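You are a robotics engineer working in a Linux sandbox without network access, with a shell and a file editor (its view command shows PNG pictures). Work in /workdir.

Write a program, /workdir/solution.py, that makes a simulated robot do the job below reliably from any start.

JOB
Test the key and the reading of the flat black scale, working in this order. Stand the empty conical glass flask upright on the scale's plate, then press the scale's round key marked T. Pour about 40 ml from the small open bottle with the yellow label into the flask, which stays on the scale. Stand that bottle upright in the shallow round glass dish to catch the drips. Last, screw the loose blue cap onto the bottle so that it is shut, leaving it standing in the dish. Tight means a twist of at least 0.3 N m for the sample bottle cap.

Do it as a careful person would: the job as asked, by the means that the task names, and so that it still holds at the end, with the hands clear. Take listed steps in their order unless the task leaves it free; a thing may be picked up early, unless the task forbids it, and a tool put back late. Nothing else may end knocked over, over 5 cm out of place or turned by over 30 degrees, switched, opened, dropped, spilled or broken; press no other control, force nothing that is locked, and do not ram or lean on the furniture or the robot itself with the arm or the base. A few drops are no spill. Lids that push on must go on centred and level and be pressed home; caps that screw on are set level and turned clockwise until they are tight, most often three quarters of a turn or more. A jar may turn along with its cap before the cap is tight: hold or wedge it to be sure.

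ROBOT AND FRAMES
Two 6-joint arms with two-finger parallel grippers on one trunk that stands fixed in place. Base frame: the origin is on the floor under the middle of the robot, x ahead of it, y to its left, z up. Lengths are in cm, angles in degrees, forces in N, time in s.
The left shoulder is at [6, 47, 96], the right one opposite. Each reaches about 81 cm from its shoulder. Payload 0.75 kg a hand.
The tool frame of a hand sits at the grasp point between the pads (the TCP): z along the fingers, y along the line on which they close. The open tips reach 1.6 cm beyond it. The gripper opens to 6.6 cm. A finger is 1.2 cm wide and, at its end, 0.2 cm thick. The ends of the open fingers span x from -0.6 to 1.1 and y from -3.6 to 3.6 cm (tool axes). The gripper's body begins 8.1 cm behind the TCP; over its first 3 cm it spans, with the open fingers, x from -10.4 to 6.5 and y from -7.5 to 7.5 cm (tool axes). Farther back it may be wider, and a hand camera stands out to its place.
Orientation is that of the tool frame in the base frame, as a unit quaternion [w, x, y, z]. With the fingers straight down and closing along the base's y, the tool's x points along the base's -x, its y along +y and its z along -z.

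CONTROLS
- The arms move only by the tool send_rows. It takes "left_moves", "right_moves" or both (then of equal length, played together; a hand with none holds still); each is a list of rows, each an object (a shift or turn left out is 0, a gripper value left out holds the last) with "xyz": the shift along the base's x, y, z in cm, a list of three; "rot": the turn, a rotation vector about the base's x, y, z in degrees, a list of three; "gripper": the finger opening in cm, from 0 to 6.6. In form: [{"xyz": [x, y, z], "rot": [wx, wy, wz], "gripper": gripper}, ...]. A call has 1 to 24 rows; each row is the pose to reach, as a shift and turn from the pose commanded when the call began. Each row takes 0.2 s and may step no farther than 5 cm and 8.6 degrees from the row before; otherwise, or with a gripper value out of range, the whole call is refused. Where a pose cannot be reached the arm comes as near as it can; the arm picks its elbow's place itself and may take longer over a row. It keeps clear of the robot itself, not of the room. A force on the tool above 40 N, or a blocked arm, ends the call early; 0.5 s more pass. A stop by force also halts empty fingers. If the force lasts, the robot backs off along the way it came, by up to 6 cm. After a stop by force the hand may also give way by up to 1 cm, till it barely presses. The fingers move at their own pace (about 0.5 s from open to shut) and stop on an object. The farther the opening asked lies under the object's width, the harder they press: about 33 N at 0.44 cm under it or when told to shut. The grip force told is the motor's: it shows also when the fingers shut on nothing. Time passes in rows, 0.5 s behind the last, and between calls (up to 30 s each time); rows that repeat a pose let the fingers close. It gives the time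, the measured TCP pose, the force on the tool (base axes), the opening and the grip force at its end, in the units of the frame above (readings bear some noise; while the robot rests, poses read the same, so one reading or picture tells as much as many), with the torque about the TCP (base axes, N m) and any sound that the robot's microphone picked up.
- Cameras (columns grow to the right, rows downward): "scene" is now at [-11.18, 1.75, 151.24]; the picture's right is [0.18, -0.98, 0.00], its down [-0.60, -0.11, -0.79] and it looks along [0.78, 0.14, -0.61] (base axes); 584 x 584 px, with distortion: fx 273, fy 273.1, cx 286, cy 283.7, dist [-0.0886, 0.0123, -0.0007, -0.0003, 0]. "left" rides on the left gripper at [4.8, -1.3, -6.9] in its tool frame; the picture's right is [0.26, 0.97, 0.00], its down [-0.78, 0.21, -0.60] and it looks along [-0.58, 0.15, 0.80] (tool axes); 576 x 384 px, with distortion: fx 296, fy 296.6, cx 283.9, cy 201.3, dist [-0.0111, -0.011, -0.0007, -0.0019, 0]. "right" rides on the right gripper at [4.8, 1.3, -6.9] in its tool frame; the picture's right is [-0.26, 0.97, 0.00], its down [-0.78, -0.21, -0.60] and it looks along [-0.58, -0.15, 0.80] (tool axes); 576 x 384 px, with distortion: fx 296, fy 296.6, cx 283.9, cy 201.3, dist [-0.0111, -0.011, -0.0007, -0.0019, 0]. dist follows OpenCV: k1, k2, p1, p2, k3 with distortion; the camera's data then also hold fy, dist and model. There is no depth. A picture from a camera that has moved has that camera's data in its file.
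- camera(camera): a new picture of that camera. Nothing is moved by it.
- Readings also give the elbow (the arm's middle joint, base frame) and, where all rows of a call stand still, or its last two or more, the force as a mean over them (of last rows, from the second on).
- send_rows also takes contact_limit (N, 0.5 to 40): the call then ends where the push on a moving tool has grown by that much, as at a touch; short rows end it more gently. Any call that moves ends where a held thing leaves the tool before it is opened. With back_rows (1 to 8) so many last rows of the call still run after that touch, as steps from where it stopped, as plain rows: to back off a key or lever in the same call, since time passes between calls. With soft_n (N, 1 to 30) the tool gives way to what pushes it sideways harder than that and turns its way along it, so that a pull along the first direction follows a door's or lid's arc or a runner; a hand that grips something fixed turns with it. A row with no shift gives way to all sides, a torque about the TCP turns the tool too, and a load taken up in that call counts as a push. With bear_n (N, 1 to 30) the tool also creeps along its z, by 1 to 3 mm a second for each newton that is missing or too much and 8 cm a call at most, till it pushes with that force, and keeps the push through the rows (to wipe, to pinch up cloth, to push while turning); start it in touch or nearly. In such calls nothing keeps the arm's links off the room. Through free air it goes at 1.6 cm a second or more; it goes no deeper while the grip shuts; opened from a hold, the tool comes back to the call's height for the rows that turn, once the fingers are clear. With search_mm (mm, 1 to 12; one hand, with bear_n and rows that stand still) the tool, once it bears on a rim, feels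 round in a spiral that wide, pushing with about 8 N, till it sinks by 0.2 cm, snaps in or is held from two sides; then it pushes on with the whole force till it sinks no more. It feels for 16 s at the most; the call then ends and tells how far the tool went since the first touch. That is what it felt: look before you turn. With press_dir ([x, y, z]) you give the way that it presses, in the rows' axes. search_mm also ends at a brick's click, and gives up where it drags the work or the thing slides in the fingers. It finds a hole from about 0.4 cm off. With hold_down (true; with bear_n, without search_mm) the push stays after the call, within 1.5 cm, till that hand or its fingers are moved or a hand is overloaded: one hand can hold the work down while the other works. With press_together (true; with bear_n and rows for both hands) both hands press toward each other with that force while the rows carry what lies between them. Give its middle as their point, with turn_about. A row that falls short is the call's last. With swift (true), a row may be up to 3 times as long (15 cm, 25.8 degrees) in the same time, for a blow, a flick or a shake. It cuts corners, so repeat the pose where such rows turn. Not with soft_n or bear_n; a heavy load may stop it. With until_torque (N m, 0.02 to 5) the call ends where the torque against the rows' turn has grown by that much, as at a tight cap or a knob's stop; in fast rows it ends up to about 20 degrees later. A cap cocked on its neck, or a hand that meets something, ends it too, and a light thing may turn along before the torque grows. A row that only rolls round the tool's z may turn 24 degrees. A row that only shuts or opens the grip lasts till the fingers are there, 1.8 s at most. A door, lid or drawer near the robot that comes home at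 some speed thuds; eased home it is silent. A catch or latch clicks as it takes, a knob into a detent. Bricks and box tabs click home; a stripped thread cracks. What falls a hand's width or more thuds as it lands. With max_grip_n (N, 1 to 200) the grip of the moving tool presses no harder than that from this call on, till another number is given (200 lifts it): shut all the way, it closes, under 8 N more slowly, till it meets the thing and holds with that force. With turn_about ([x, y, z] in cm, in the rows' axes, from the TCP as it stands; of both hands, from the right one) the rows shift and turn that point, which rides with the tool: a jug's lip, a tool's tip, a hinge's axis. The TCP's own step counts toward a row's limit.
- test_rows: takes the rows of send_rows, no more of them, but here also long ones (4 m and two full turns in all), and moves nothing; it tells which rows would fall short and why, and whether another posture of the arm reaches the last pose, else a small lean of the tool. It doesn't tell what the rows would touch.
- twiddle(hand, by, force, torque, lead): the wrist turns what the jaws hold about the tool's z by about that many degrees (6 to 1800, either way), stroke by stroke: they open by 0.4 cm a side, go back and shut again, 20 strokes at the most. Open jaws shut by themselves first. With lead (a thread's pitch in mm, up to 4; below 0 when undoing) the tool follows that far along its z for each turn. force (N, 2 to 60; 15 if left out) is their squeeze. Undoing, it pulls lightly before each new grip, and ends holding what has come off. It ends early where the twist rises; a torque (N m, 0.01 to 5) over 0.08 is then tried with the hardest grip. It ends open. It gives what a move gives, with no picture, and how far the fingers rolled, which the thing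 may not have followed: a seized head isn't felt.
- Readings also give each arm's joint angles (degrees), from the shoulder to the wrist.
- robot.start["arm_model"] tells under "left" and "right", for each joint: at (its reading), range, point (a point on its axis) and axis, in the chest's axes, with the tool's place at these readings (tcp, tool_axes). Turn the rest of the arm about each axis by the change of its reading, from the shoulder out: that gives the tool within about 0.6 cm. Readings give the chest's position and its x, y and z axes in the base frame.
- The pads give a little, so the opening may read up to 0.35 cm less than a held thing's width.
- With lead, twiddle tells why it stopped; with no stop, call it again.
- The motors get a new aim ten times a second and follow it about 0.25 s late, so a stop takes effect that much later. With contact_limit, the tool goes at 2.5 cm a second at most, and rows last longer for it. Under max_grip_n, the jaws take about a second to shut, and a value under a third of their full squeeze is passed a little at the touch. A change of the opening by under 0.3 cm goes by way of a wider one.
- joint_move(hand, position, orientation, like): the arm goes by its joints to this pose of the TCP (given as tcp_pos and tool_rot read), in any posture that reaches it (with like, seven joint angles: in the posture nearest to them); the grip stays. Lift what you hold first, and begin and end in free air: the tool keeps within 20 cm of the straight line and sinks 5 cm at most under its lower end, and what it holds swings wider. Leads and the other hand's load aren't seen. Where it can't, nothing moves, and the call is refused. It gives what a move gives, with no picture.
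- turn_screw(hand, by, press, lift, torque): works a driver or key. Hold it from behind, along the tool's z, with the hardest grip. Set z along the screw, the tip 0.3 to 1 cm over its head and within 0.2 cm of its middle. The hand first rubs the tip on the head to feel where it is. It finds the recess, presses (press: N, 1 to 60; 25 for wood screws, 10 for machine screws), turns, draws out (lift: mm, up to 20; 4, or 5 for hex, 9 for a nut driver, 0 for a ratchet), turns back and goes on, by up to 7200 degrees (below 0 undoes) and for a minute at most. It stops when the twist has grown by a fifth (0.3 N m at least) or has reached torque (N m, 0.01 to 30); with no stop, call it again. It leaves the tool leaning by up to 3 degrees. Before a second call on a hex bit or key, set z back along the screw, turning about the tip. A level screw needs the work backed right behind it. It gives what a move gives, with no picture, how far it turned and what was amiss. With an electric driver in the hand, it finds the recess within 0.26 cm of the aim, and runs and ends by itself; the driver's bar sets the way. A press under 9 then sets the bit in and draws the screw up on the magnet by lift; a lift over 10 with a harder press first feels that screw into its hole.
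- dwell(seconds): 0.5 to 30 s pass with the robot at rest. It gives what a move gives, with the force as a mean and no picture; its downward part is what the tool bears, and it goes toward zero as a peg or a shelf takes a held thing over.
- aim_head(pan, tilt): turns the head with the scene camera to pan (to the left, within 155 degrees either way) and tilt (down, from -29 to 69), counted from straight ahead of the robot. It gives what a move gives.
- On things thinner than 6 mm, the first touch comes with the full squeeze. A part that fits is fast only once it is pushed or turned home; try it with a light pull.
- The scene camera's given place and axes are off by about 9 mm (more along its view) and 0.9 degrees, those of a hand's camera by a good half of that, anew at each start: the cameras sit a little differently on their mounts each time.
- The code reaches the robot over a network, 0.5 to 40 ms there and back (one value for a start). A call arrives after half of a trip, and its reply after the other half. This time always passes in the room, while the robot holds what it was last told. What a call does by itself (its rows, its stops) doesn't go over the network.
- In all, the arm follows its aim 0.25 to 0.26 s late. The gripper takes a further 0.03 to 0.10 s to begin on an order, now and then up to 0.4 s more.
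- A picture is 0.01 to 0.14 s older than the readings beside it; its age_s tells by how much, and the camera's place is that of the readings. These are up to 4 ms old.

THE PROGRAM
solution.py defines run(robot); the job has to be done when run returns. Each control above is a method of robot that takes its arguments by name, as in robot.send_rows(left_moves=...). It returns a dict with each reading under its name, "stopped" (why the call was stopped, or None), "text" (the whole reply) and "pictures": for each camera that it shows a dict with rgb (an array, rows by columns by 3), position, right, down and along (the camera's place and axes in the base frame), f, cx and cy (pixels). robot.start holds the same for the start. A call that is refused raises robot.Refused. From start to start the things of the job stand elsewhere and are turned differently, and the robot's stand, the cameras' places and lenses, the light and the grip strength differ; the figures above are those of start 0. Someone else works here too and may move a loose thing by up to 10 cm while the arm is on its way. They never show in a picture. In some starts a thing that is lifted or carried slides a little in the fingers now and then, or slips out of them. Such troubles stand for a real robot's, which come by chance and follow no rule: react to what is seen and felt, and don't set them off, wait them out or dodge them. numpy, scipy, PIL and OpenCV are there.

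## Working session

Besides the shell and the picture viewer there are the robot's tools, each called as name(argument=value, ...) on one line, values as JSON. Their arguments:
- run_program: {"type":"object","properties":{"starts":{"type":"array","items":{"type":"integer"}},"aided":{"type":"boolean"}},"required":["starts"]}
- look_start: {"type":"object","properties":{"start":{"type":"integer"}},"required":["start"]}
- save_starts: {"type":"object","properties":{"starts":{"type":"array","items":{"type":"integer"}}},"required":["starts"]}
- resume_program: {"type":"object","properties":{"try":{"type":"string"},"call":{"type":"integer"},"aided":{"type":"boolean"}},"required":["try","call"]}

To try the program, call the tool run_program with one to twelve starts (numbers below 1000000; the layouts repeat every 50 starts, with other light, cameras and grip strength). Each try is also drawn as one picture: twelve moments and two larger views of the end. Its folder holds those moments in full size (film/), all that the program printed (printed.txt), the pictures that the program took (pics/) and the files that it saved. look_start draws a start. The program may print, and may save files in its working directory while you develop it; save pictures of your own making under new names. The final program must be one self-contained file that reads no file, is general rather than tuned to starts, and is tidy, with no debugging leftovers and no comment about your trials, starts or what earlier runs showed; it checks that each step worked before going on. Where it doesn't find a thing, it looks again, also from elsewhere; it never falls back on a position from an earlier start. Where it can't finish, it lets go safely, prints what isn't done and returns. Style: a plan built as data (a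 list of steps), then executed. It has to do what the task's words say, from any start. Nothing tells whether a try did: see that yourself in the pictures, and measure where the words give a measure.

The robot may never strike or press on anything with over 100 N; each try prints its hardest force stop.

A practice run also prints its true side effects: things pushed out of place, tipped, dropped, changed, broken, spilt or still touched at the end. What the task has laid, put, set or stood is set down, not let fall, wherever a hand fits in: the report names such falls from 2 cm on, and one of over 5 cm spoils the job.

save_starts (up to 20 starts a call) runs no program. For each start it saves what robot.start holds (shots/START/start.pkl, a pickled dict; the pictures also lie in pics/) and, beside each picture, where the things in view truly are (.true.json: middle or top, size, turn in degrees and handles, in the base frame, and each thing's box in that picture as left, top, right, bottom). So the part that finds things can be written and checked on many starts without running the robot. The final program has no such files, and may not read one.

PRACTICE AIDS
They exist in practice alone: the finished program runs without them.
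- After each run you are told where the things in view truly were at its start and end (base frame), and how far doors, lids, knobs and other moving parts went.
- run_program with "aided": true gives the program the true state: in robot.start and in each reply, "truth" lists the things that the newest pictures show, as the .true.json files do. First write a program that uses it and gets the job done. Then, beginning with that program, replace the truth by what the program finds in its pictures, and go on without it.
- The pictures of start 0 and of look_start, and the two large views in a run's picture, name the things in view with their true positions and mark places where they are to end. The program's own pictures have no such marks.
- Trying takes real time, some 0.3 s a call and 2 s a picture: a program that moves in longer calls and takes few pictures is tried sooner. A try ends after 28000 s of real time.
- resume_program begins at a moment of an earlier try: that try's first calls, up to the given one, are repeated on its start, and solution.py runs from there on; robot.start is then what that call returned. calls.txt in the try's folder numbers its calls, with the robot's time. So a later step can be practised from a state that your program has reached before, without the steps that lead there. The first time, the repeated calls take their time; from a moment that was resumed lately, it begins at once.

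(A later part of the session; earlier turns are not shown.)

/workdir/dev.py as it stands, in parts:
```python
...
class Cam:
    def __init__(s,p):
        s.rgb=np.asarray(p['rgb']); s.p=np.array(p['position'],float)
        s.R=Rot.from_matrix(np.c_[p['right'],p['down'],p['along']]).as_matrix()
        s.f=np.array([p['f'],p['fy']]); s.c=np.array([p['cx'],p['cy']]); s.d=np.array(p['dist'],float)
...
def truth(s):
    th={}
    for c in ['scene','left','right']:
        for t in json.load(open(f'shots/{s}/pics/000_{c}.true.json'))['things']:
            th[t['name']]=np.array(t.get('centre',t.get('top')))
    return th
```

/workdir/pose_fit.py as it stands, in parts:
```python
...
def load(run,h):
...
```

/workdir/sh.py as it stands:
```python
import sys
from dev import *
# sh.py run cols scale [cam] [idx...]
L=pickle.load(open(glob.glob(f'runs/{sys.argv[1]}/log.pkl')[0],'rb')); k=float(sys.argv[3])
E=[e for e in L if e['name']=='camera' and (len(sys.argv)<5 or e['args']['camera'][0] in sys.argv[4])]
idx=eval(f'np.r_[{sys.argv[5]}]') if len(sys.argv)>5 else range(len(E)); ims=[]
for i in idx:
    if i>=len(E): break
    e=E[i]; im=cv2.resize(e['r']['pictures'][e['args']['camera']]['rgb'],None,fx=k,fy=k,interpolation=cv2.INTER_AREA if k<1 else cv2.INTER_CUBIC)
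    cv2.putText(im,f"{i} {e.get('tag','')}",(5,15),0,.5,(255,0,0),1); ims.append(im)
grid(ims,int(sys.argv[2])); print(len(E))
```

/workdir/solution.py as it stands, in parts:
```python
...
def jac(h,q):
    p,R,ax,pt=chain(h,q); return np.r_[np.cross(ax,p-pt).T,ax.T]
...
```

View /workdir/v/m.png

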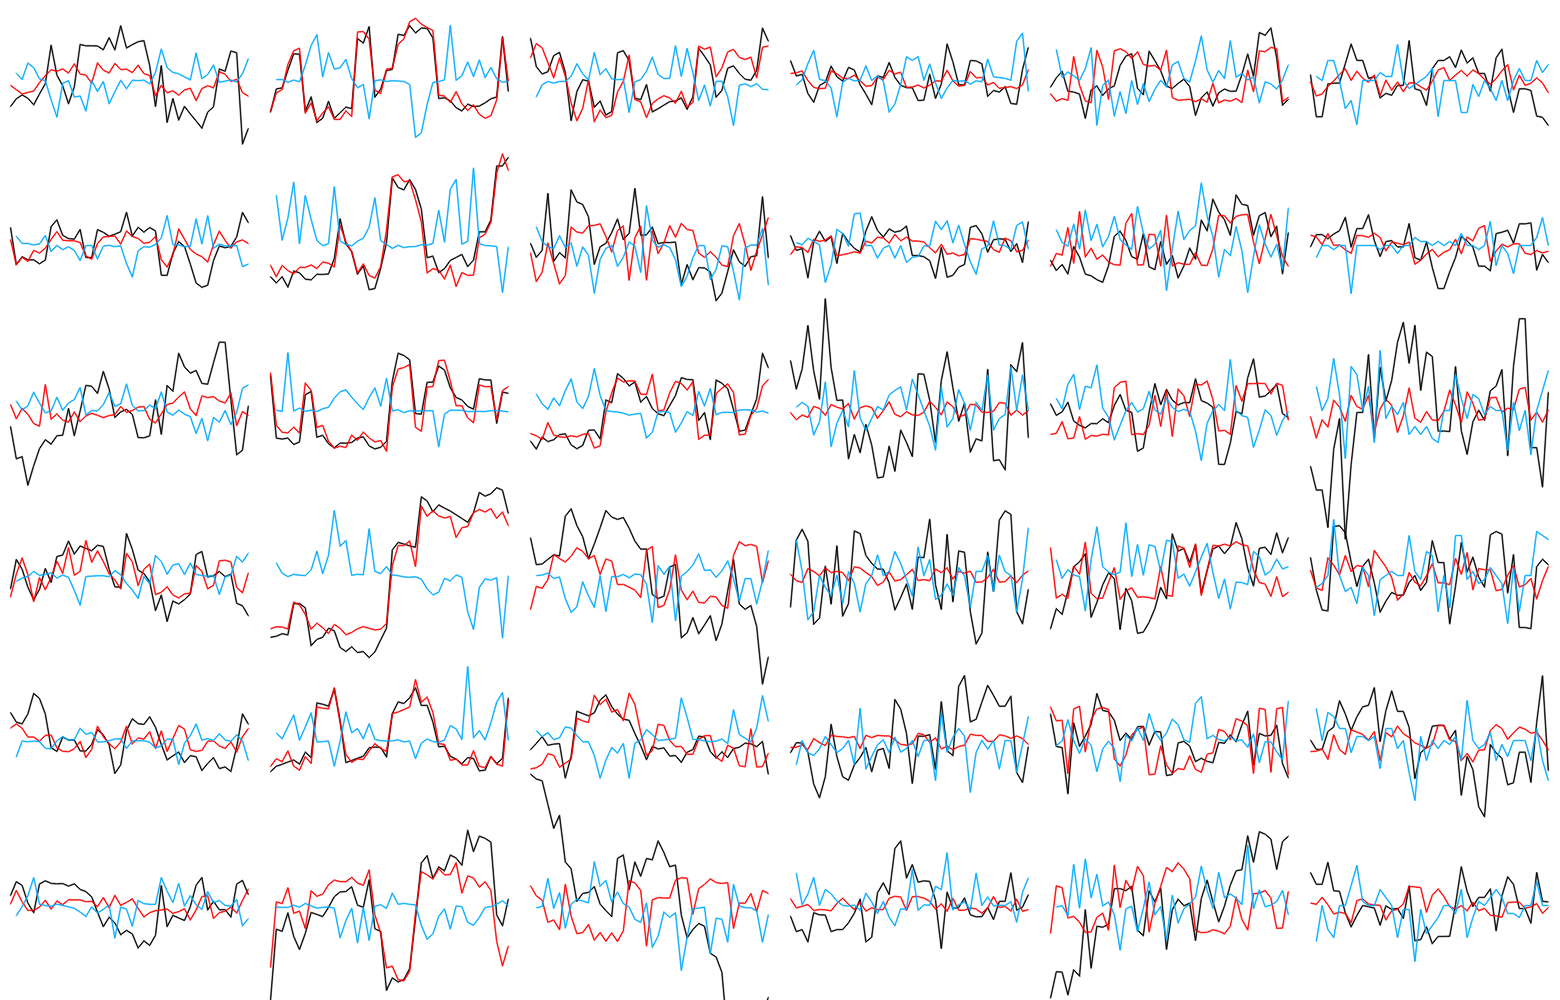

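```bash
cd /workdir
cat errfit.py; time python3 errfit.py 2>&1 | tail -30; cat e2.py | head -40
```

```text
from pose_fit import *
import sys
def analyse(F,h):
    f=F[0]; p,R=np.array(f['state'][h+'_tcp_pos']),quat(f['state'][h+'_tool_rot']); mp=(f['cam'].p-p)@R; mR=R.T@f['cam'].R
    def xs(v,f,extra=0):
        p0,R0=kin.fk(h,f['q']); p,R=kin.fk(h,f['q']+v[:6]+extra)
        return np.r_[p+R@(mp+v[6:9])-p0-R0@mp+v[12:15],vr(R@rv(v[9:12])@R0.T)]
    sd=np.r_[[3]*6,[.3]*3,[.35]*3,[.3]*3]
    n=len(F)
    def res(v):
        e=v[15:].reshape(n,6)
        return np.r_[np.concatenate([f['res'](xs(v,f,k))[:-6]*f['w'] for f,k in zip(F,e)])/.3,v[:15]/sd,(e/.2).ravel()]
    for f in F: f['w']=abs(f['res'](f['x'])[:-6])<.7
    o=least_squares(res,np.zeros(15+6*n),loss='soft_l1',max_nfev=15)
    v=o.x; print('joint',v[:6],'mount',v[6:9],v[9:12],'base',v[12:15],np.median(abs(o.fun)))
    for f,k in zip(F,v[15:].reshape(n,6)):
        r=f['state']; tq=kin.jac(h,f['q']).T@np.r_[np.array(r[h+'_wrist_force'])/100,r[h+'_torque']]
        print(f['q'].round(),'extra',k,'tq',tq.round(1))
if __name__=='__main__':
  for a in sys.argv[1:]:
    run,h=a.split(':'); print(a); analyse(load(run,h),h)
def main(b):
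    h='right'
    p=np.array([50,-10,108.]); q=ik(h,p,tool(azim(h,p),40),b.q(h)); b.jmove(h,q)
    for d in [0,0,.2,.2,.2,.2,.4,.4,.4,.4,.4,.4,.1,.1,.1,-.2,-.2,-.2,-.2,-.4,-.4,-.4,-.4,-.4,-.4,-.1,-.1,-.1,0,3,0,-3,0]:
        q=q+d*np.array([1,-1,1,0,1,1]); b.jmove(h,q); r=b.r
        print(d,ik(h,*b.pose(h),q)-q,b.pose(h)[0],r[h+'_wrist_force'],r[h+'_torque'])
    print(b.robot.test_rows(right_moves=[{'xyz':[0,0,1]},{'xyz':[40,0,1]}])['text'])
    for d in (60,50,40,35,50,70):
        p=SH[h]+rz(20)@[d,0,12]; q=ik(h,p,tool(20,15),np.zeros(6)); b.jmove(h,q); print(q,b.q(h)-q,b.r['clock'])
real	0m0.518s
user	0m0.664s
sys	0m0.048s
```

```bash
cd /workdir && sed -i "s/,'tq',tq.round(1))/)/" errfit.py && time python3 errfit.py 005_start0:right 005_start3:right 2>&1 | tail -40; cat e3.py | head -30
```

```text
005_start0:right
joint [ 0.29  0.07  0.06 -1.55  0.21 -0.49] mount [-0.03  0.25 -0.19] [ 1.08 -0.21 -0.51] base [0.07 0.17 0.27] 0.6273064273638805
[ 50.  29.  38.   0. 114.  -3.] extra [ 0.04  0.05 -0.1  -0.23 -0.16 -0.11]
[ 50.  31.  34.  -1. 106.  35.] extra [-0.07 -0.05  0.01 -0.18  0.06 -0.03]
[ 50.  32.  34.  -2. 106. -19.] extra [ 0.04  0.08 -0.04 -0.11 -0.13 -0.03]
[52. 24. 56. -5. 78. 13.] extra [ 0.15 -0.18  0.04 -0.23  0.13 -0.21]
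[48. 29. 42.  4. 80. 71.] extra [ 0.   -0.06 -0.06 -0.15 -0.03 -0.08]
[ 48.  32.  41.   8.  69. 147.] extra [-0.15  0.11  0.01 -0.08 -0.07  0.05]
[ 49.  19.  78.   8.  21. 150.] extra [ 0.12  0.14 -0.03 -0.02 -0.03 -0.05]
[ 47.  10. 100. 133.  11.  25.] extra [ 0.29  0.08  0.06 -0.07  0.1  -0.03]
[50. 18. 69.  2. 44. 98.] extra [ 0.14 -0.12 -0.04 -0.16  0.05 -0.18]
[ 49.  32.  34.   3. 100. -10.] extra [-0.03 -0.02  0.02 -0.15  0.03  0.01]
[ 48.  32.  41.   5.  81. -88.] extra [-0.1   0.06  0.14 -0.08  0.15  0.06]
[  53.   33.   40.  -10.   70. -144.] extra [-0.15 -0.02  0.04 -0.04  0.09  0.12]
005_start3:right
joint [ 0.16 -0.15 -0.19  1.21 -1.55  0.09] mount [-0.79 -0.18  0.47] [-0.44 -0.15  0.08] base [-0.11 -0.37 -0.15] 0.30107610373052063
[ 57.  26.  43.   0. 112.  -3.] extra [-0.05 -0.07  0.04  0.17 -0.   -0.01]
[57. 23. 50. -1. 99. 35.] extra [ 0.11 -0.02 -0.01  0.08 -0.01 -0.12]
[ 58.  23.  51.  -2.  99. -18.] extra [-0.04  0.   -0.03  0.19 -0.13  0.07]
[59. 10. 76. -6. 72. 14.] extra [-0.    0.01 -0.1   0.08  0.04 -0.26]
[56. 13. 67.  4. 71. 70.] extra [ 0.03  0.04 -0.01 -0.02 -0.   -0.06]
[ 54.  16.  67.   9.  60. 145.] extra [ 0.07  0.03  0.01  0.05 -0.05 -0.17]
[ 56.   7.  94.  11.  18. 147.] extra [-0.01 -0.02 -0.04 -0.04 -0.24 -0.01]
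[ 54.  -1. 114. 138.  13.  19.] extra [-0.02 -0.05  0.25 -0.18 -0.44 -0.1 ]
[57.  5. 86.  1. 40. 98.] extra [ 0.05 -0.01 -0.04  0.15 -0.01  0.02]
[ 56.  16.  59.   3.  91. -11.] extra [-0.08  0.02 -0.07  0.22 -0.18  0.11]
[ 55.  15.  66.   5.  71. -90.] extra [-0.02 -0.09 -0.07  0.14 -0.17  0.56]
[  60.   16.   67.  -11.   60. -142.] extra [ 0.11  0.05 -0.04  0.13 -0.09  0.08]
def main(b):
    L,R=Arm(b,'left'),Arm(b,'right'); P=b.T('bench scale pan'); h='left'
    for _ in range(2):
        f=b.T(F_); L.to(q5(h,xy(f,108)-7*out(h,f),65)); b.call('dwell',seconds=2); b.shot(h,'flask high')
    f=b.T(F_); L.to(q5(h,xy(f,103)-6*out(h,f),40),fine=1); L.show(); b.shot(h,'flask pre')
    L.to(q5(h,xy(f,102.3),40),speed=.5,fine=1); L.show(); b.shot(h,'flask at')
    L.grip(0,max_grip_n=20); L.show('grip'); b.shot(h,'flask held'); b.thing(F_)
    L.to(q5(h,xy(f,106),40),speed=.5); L.show('lift'); b.shot(h,'flask held'); b.thing(F_)
    L.to(q5(h,xy(P,106),40),fine=1); L.show('over'); b.shot(h,'flask held'); b.shot('scene'); b.thing(F_)
    for z in np.arange(105.2,103,-.3):
        L.to(q5(h,xy(P,z),40),sync=False); L.show('down'); b.thing(F_)
    L.grip(6.6); L.to(q5(h,xy(P,106)-7*out(h,P),40),speed=.5,sync=False); b.shot(h,'placed'); b.thing(F_)
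    L.to(q5(h,xy(P,116)-17*out(h,P)+[-5,0,0],70)); b.shot(h,'watch'); b.shot('scene')
    h='right'; K=P+[-10.4,-5.5,.3]; tip=(.25,0,1.6)
    R.to(q5(h,xy(K,112)-8*out(h,K),70)); b.shot(h,'key high')
    R.to(q5(h,K+[0,0,3],60,0,tip),g=0,fine=1); b.shot(h,'key'); R.show()
    for z in (1,.6,.3,0,-.3,-.6,-.9,-1.2):
        R.to(q5(h,K+[0,0,z],60,0,tip),sync=False); R.show('key'); print(b.th.get(K_,{}).get('now'))
        if z in(.6,-.6): b.shot(h,'key'); b.shot('left')
    R.to(q5(h,K+[0,0,3],60,0,tip),sync=False); b.shot('left')
    R.to(q5(h,xy(K,112)-8*out(h,K),70),g=6.6)
    for _ in range(2):
        f=b.T(B_); R.to(q5(h,xy(f,104)-6*out(h,f),70)); b.call('dwell',seconds=2); b.shot(h,'bottle high')
    f=b.T(B_); R.to(q5(h,xy(f,97)-7*out(h,f),40),fine=1); R.show(); b.shot(h,'bottle pre')
    R.to(q5(h,xy(f,94),40),speed=.5,fine=1); R.show(); b.shot(h,'bottle at'); b.thing(B_)
    R.grip(0,max_grip_n=200); R.show('grip'); b.shot(h,'bottle held'); b.thing(B_)
    R.to(q5(h,xy(f,98),40),speed=.5); R.show('lift'); b.shot(h,'bottle held'); b.thing(B_)
real	0m24.577s
user	0m26.659s
sys	0m0.329s
```

```bash
cd /workdir && python3 sh.py 010_start37 4 0.6 && cat g1.py | head -40
```

```text
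24
from dev import *
L=pickle.load(open(sorted(glob.glob('runs/*/log.pkl'))[-1],'rb'))
E=[e for e in L if e['name']=='camera' and e['args']['camera']=='left']
ims=[]
for e in E[1:5]:
    c=Cam(e['r']['pictures']['left']); s=e['state']; p,R=np.array(s['right_tcp_pos']),quat(s['right_tool_rot']); v=(c.p-p)@R; print(v)
    k=1 if abs(v[0])>abs(v[1]) else 0
    a=np.arange(-12,12,.04); z=np.arange(-14,4,.04); X=p+a[:,None,None]*R[:,k]+z[None,:,None]*R[:,2]
    uv=c.proj(X).astype(np.float32); im=cv2.remap(c.rgb,uv[...,0],uv[...,1],cv2.INTER_CUBIC); im=(255*(im/255)**.55).astype(np.uint8)
    for i in range(0,600,50): cv2.putText(im,'xy'[k]+str(i//25-12),(0,i+4),0,.4,(255,0,0)); im[i,::4,0]=255
    for i in range(0,450,50): cv2.putText(im,str(i//25-14),(i,595),0,.4,(255,0,0)); im[::4,i,0]=255
    ims.append(im)
grid(ims,4)
```

View /workdir/v/m.png

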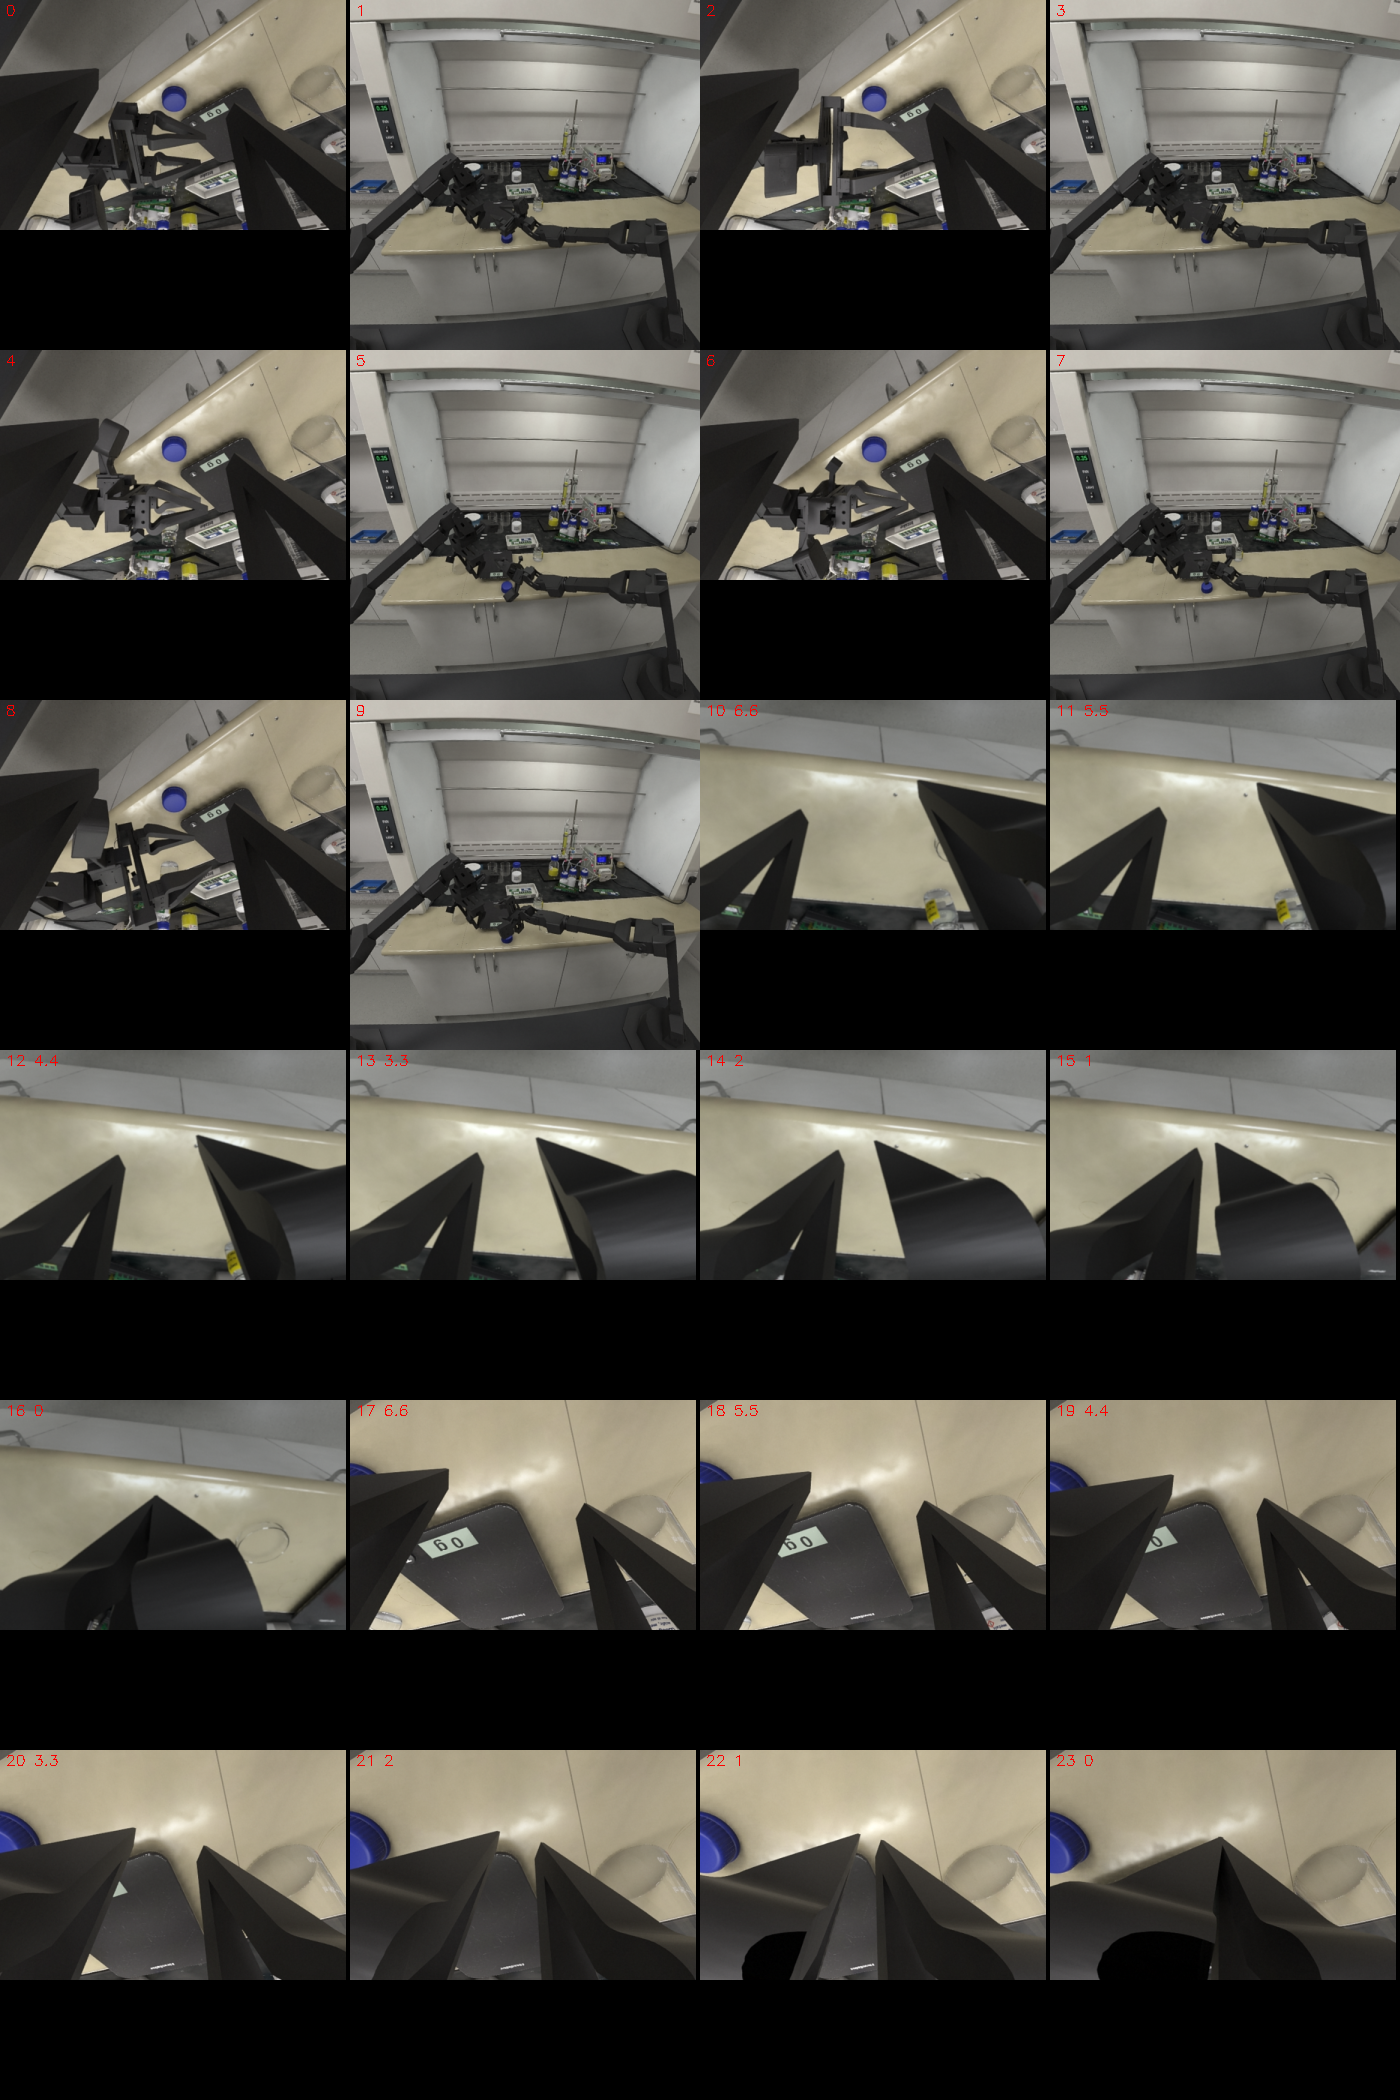

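```bash
mkdir -p /workdir/src && cd /workdir
cat > src/a_head.py <<'EOF'
"""Weigh about 40 ml of a sample into a flask, stand the bottle in its dish and cap it.

Lengths are in cm and angles in degrees. Places are given in the bench frame: its origin lies on
the table under the middle of the scale, x points from the display to the scale's back, z is up.
Each arm learns where it stands in that frame from its own camera's pictures of the scale.
"""
from dataclasses import dataclass
from itertools import product

import cv2
import numpy as np
from scipy.ndimage import gaussian_filter1d, map_coordinates
from scipy.optimize import least_squares
from scipy.spatial.transform import Rotation

EOF
cat > src/b_geom.py <<'EOF'

# ---------------------------------------------------------------- geometry

UP = np.array([0.0, 0.0, 1.0])


class Trouble(Exception):
    """A step did not work out this time."""


def rotation(vector):
    return Rotation.from_rotvec(np.array(vector, float), degrees=True).as_matrix()


def rotation_vector(matrix):
    return Rotation.from_matrix(matrix).as_rotvec(degrees=True)


def about_x(angle):
    return rotation([angle, 0, 0])


def about_y(angle):
    return rotation([0, angle, 0])


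def about_z(angle):
    return rotation([0, 0, angle])


def norm(vectors):
    return np.linalg.norm(vectors, axis=-1)


def unit(vectors):
    return vectors / (norm(vectors)[..., None] + 1e-9)


def level(vectors):
    return vectors * np.array([1.0, 1.0, 0.0])


def at_height(point, height):
    return level(point) + height * UP


def heading(vector):
    return np.degrees(np.arctan2(vector[1], vector[0]))


def tilt_of(axis):
    return np.degrees(np.arccos(np.clip(axis[2], -1, 1)))


def span(half, step):
    return np.arange(-half, half + step / 2, step)


def lattice(*axes):
    """All combinations of the given values, one to a row."""
    return np.stack(np.meshgrid(*axes, indexing="ij"), -1).reshape(-1, len(axes)).astype(float)


UPPER_ARM = np.array([5.955, 0.0, 30.0])
FOREARM = 30.0
WRIST_TO_TCP = 19.98
JOINT_RANGE = np.array([[-170, -100, 14, -170, -100, -170], [170, 68, 172, 170, 122, 170]])


def chain(q):
    """The tool's place and axes, and each joint's place and axis, counted from the shoulder."""
    waist = about_z(q[0])
    upper = waist @ about_y(q[1])
    lower = upper @ about_y(q[2] - 90) @ about_x(q[3])
    tool = lower @ about_y(q[4] + 90) @ about_z(q[5])
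    elbow = upper @ UPPER_ARM
    wrist = elbow + FOREARM * lower[:, 0]
    pivots = np.array([np.zeros(3), np.zeros(3), elbow, wrist, wrist, wrist])
    axes = np.array([UP, waist[:, 1], waist[:, 1], lower[:, 0], lower[:, 1], tool[:, 2]])
    return wrist + WRIST_TO_TCP * tool[:, 2], tool, pivots, axes


def tool_axes(azimuth, pitch, roll=0.0):
    """Fingers toward the azimuth, pitched down from level, then rolled about themselves."""
    return about_z(azimuth) @ about_y(pitch + 90) @ about_z(roll)


def inverse(tcp, tool):
    """Joint angles for a tool pose counted from the shoulder, or None if it is out of reach."""
    wrist = tcp - WRIST_TO_TCP * tool[:, 2]
    upper, set_back = norm(UPPER_ARM), np.degrees(np.arctan2(UPPER_ARM[0], UPPER_ARM[2]))
    cosine = (wrist @ wrist - upper**2 - FOREARM**2) / (2 * upper * FOREARM)
    if abs(cosine) > 1:
        return None
    bend = np.arccos(cosine)
    lift = np.degrees(np.arctan2(FOREARM * np.sin(bend), upper + FOREARM * cosine))
    arm = heading(wrist), tilt_of(unit(wrist)) - lift - set_back, np.degrees(bend) + set_back
    rest = (about_z(arm[0]) @ about_y(arm[1] + arm[2] - 90)).T @ tool
    twist = np.degrees(np.arctan(rest[1, 2] / -rest[2, 2])) if abs(rest[1, 2]) > 1e-4 else 0.0
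    rest = about_x(-twist) @ rest
    pitch, roll = np.arctan2(-rest[2, 2], rest[0, 2]), np.arctan2(rest[1, 0], rest[1, 1])
    q = np.array([*arm, twist, np.degrees(pitch), np.degrees(roll)])
    return q if (JOINT_RANGE[0] <= q).all() and (q <= JOINT_RANGE[1]).all() else None

EOF
cat > src/c_view.py <<'EOF'

# ---------------------------------------------------------------- pictures

TABLE_HEIGHT = 90.0
TABLE_FRONT, TABLE_BACK = -21.0, 9.65
SCALE_HALF = np.array([11.0, 8.5])
SCALE_TOP, PLATE_THICKNESS = 1.8, 0.26
PAN = np.array([1.8, 0.0, SCALE_TOP])
DISPLAY = np.array([-8.6, 0.0, 1.94])
DISPLAY_HALF = np.array([1.227, 3.045])
KEY = np.array([-8.6, -5.5, 2.1])


class View:
    """A picture with its camera's place and axes, and a mask of what the fingers leave free."""

    def __init__(self, picture):
        self.rgb = np.asarray(picture["rgb"], np.float32)
        self.grey = self.rgb.mean(2)
        self.free = np.ones(self.grey.shape, np.uint8)
        self.focal = np.array([picture["f"], picture["fy"]])
        self.centre = np.array([picture["cx"], picture["cy"]])
        self.distortion = picture["dist"][:4]
        self.place = np.array(picture["position"], float)
        axes = np.c_[picture["right"], picture["down"], picture["along"]]
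        self.axes = Rotation.from_matrix(axes).as_matrix()

    def moved(self, change):
        """The camera's pose after a shift and a turn (six numbers, or rows of six)."""
        return self.place + change[..., :3], rotation(change[..., 3:]) @ self.axes

    def pixels(self, points, pose=None):
        place, axes = pose or (self.place, self.axes)
        seen = (points - place[..., None, :]) @ axes
        depth = np.maximum(seen[..., 2], 0.3)
        x, y = seen[..., 0] / depth, seen[..., 1] / depth
        k1, k2, p1, p2 = self.distortion
        r2 = np.minimum(x * x + y * y, 3)
        gain = 1 + r2 * (k1 + k2 * r2) + 2 * (p1 * y + p2 * x)
        return np.stack([x * gain + p2 * r2, y * gain + p1 * r2], -1) * self.focal + self.centre

    def flat(self, xs, ys, height):
        """The picture redrawn on a level plane, with x down the rows and y along them."""
        pixels = self.pixels(lattice(xs, ys, [height]))
        return sample(self.grey, pixels).reshape(len(xs), len(ys))


def sample(image, pixels, order=1):
    return map_coordinates(image, [pixels[..., 1], pixels[..., 0]], order=order)


def across(tangents):
    return unit(tangents[..., ::-1] * [-1, 1])


def edge(start, end, count, bright):
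    """Points of a straight edge, each with a neighbour along it and one on its bright side."""
    points = np.linspace(start, end, count)
    along = unit(points[-1] - points[0])
    return np.stack([points, points + 0.05 * along, points + 0.05 * np.array(bright)])


def scale_edges(eye):
    """The edges of the scale, of its display and of the table behind it, as seen from the eye."""
    (x, _, z), (deep, wide) = DISPLAY, DISPLAY_HALF
    long, broad = SCALE_HALF
    front = SCALE_TOP - PLATE_THICKNESS * (eye[0] < -long)
    edges = [edge([-long, -6, front], [-long, 6, front], 20, [-1, 0, 0])]
    for s in (1, -1):
        side = SCALE_TOP - PLATE_THICKNESS * (s * eye[1] > broad)
        edges += [
            edge([x + s * deep, -2.6, z], [x + s * deep, 2.6, z], 12, [-s, 0, 0]),
            edge([x - 0.8, s * wide, z], [x + 0.8, s * wide, z], 6, [0, -s, 0]),
            edge([-8.5, s * broad, side], [5, s * broad, side], 20, [0, s, 0]),
            edge([TABLE_BACK, s * 13, 0], [TABLE_BACK, s * 38, 0], 16, [-1, 0, 0]),
        ]
    return np.concatenate(edges, 1)


FINGER_LINES = np.array([
    [[-0.15, 0.0, 1.6], [-3.0, 0.0, -6.0]],
    [[0.65, 0.2, 1.6], [3.3, 2.3, -6.0]],
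    [[-0.15, 0.0, 1.6], [0.65, 0.0, 1.6]],
])


def on_finger(points, side, opening):
    """Tool coordinates of points that are counted from a finger's inner face."""
    return (np.array(points) + [0, opening / 2, 0]) * [1, side, 1]


def finger_edges(opening):
    """The outline of both fingers in the tool frame, as the hand's own camera sees it."""
    edges = []
    for side in (1, -1):
        (a, b), (c, d), (e, f) = on_finger(FINGER_LINES, side, opening)
        edges += [edge(a + 0.03 * (b - a), a + 0.55 * (b - a), 20, [-1, 0, 0]),
                  edge(c + 0.03 * (d - c), c + 0.4 * (d - c), 20, [1, 0, 0]),
                  edge(e + 0.2 * (f - e), e + 0.8 * (f - e), 8, [0, 0, 1])]
    return np.concatenate(edges, 1)


def edge_normals(view, edges):
    at, ahead, bright = view.pixels(edges)
    normals = across(ahead - at)
    return at, normals * np.sign(((bright - at) * normals).sum(1))[:, None]


def trace_edges(view, edges, reach):
    """Near each edge point, the pixel where the picture steps most steeply from dark to bright."""
    at, normals = edge_normals(view, edges)
    steps = span(reach + 2, 0.25)
    lines = at[:, None] + normals[:, None] * steps[:, None]
    grey = np.mean([sample(view.grey, lines + k * across(normals)[:, None]) for k in (-1, 0, 1)], 0)
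    slopes = 4 * gaussian_filter1d(grey, 3, axis=1, order=1)[:, 8:-8]
    clear = sample(view.free, lines, 0).all(1) & (slopes.max(1) > 8)
    return at + normals * steps[slopes.argmax(1) + 8, None], normals, clear


def align(view, edges, guesses, leeway):
    """Move the view's camera till the edges fit its picture. Gives the pose's covariance or None."""
    normals = 4 * edge_normals(view, edges)[1]
    at = view.pixels(edges[0], view.moved(guesses))
    step = sample(view.grey, at + normals, 0) - sample(view.grey, at - normals, 0)
    shown = sample(view.free, at + normals, 0) * sample(view.free, at - normals, 0)
    best = guesses[(np.clip(step, -60, 60) * shown).sum(1).argmax()]
    view.place, view.axes = view.moved(best)
    for reach in (10, 6, 3, 2):
        found, normals, clear = trace_edges(view, edges, reach)

        def misfit(change):
            gaps = (view.pixels(edges[0], view.moved(change)) - found) * normals
            return np.r_[gaps[clear].sum(1), 0.3 * (best + change) / leeway]

        fit = least_squares(misfit, np.zeros(6), loss="cauchy", f_scale=max(0.4, reach / 5))
        view.place, view.axes = view.moved(fit.x)
        best = best + fit.x
    fitting = (abs(fit.fun[:-6]) < 0.7).sum()
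    view.info = fitting, clear.sum(), np.median(abs(fit.fun)), best, found, normals, clear
    if fitting < max(45, 0.7 * clear.sum()):
        return None
    return 0.5**2 * np.linalg.inv(fit.jac.T @ fit.jac + np.diag((0.3 / leeway) ** 2))


def find_bench(view):
    """Origin and heading of the bench frame from the head camera's picture, or None."""
    xs, ys = np.arange(10, 100, 0.4), np.arange(-55, 55, 0.4)
    above = np.log(view.flat(xs, ys, TABLE_HEIGHT + SCALE_TOP) + 20)
    patch = span(14, 0.4)
    matches = []
    for yaw in span(30, 1.5):
        points = (lattice(patch, patch, [0]) @ about_z(yaw))[:, :2]
        dark = (abs(points) < SCALE_HALF).all(1) | (points[:, 0] > TABLE_BACK - 1.5)
        bright = ~dark | (abs(points - DISPLAY[:2]) < DISPLAY_HALF).all(1)
        pattern = bright.reshape(len(patch), -1).astype(np.float32)
        _, score, _, (j, i) = cv2.minMaxLoc(cv2.matchTemplate(above, pattern, cv2.TM_CCOEFF_NORMED))
        matches.append((score, xs[i] + 14, ys[j] + 14, yaw))
    score, x, y, yaw = max(matches)
    view.info = score
    return (np.array([x, y, TABLE_HEIGHT]), yaw) if score > 0.6 else None

EOF
cat > build.sh <<'EOF'
#!/bin/sh
cd /workdir; cat src/[a-z]_*.py "$@" > solution.py; cat src/[a-z]_*.py > sol.py
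EOF
chmod +x build.sh; ./build.sh; cat > t4.py <<'EOF'
from dev import *
import sol,time
for s in range(40):
    st=pickle.load(open(f'shots/{s}/start.pkl','rb')); v=sol.View(st['pictures']['scene']); t=time.time(); r=sol.find_bench(v)
    print(s,round(v.info,2),(r[0]-truth(s)['bench scale pan']+[1.8,0,0])[:2].round(1),r[1],end=' | ' if s%4<3 else '\n')
print(time.time()-t); print({k:(v if k!='rgb' else 0) for k,v in st['pictures']['left'].items()}); print(st['arm_model']['right'])
EOF
python3 t4.py
```

```text
0 0.91 [-0.4 -0. ] 0.0 | 1 0.91 [1.  1.4] 0.0 | 2 0.89 [-1.6  1.6] -1.5 | 3 0.9 [-0.8 -0.8] -1.5
4 0.9 [ 0.2 -0.6] 0.0 | 5 0.88 [-1.4  0.2] 1.5 | 6 0.9 [-0.6 -1.8] -1.5 | 7 0.89 [-1.  -0.8] 0.0
8 0.9 [0.8 0.2] 1.5 | 9 0.9 [ 1.  -0.6] -1.5 | 10 0.91 [1.2 0.4] 0.0 | 11 0.89 [-1.4  0.4] 0.0
12 0.88 [ 3.8 -0.6] 0.0 | 13 0.91 [0.6 0.2] 1.5 | 14 0.89 [-2.6 -1.4] 1.5 | 15 0.9 [ 0.2 -0.6] 0.0
16 0.89 [-1.6 -0.4] 1.5 | 17 0.91 [2.  0.2] 0.0 | 18 0.9 [-1.6 -0. ] 0.0 | 19 0.89 [-0.4  2. ] 1.5
20 0.89 [ 0.4 -0.4] 0.0 | 21 0.89 [-2.  -1.2] -1.5 | 22 0.89 [-3.2 -1.2] 1.5 | 23 0.91 [1.2 0.4] 0.0
24 0.88 [-2.   0.8] 1.5 | 25 0.89 [-3.6 -0.4] 0.0 | 26 0.9 [ 0. -1.] -1.5 | 27 0.88 [-3.6 -0.4] 0.0
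28 0.88 [ 0. -0.] 0.0 | 29 0.89 [-1.4  0.4] 1.5 | 30 0.89 [-1.2  0.4] 1.5 | 31 0.89 [ 2. -0.] 0.0
32 0.9 [ 0.  -1.2] 1.5 | 33 0.91 [0.4 0.6] 0.0 | 34 0.89 [-2.6  0.2] 1.5 | 35 0.89 [-0.6  0.2] 1.5
36 0.89 [1.6 0.8] 0.0 | 37 0.89 [-2.4  0.8] -1.5 | 38 0.89 [-1. -1.] 0.0 | 39 0.9 [-1.   0.4] -1.5
0.05128788948059082
{'position': array([ 25.34,  45.63, 122.81]), 'right': array([-0.25,  0.97,  0.  ]), 'down': array([0.78, 0.2 , 0.59]), 'along': array([ 0.57,  0.15, -0.81]), 'f': 296.0, 'cx': 283.9, 'cy': 201.3, 'fy': 296.6, 'dist': array([-0.01, -0.01, -0.  , -0.  ,  0.  ]), 'model': 'radial', 'age_s': 0.041, 'rgb': 0}
{'at': [-0.01, -19.24, 0.0, 90.73, 0.06, 108.94, 0.14], 'range': [[-175.0, 175.0], [-104.0, 70.0], [0.0, 0.0], [2.0, 178.0], [-175.0, 175.0], [-105.0, 126.0], [-175.0, 175.0]], 'point': [[6.0, -47.0, -4.8], [6.0, -47.0, 0.0], [6.0, -47.0, 0.0], [1.74, -47.0, 30.29], [20.7, -47.0, 36.64], [30.19, -47.01, 39.81], [30.11, -46.99, 29.34]], 'axis': [[0.0, 0.0, 1.0], [0.0002, 1.0, 0.0], [0.0, 0.0, 0.0], [0.0002, 1.0, 0.0], [0.9483, -0.0002, 0.3175], [-0.0001, 1.0, 0.0011], [-0.0075, 0.0011, -1.0]], 'slides': [False, False, False, False, False, False, False], 'tcp': [30.04, -46.98, 19.84], 'tool_axes': [[-1.0, 0.0031, 0.0067], [0.0031, 1.0, 0.001], [-0.0067, 0.0011, -1.0]]}
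```

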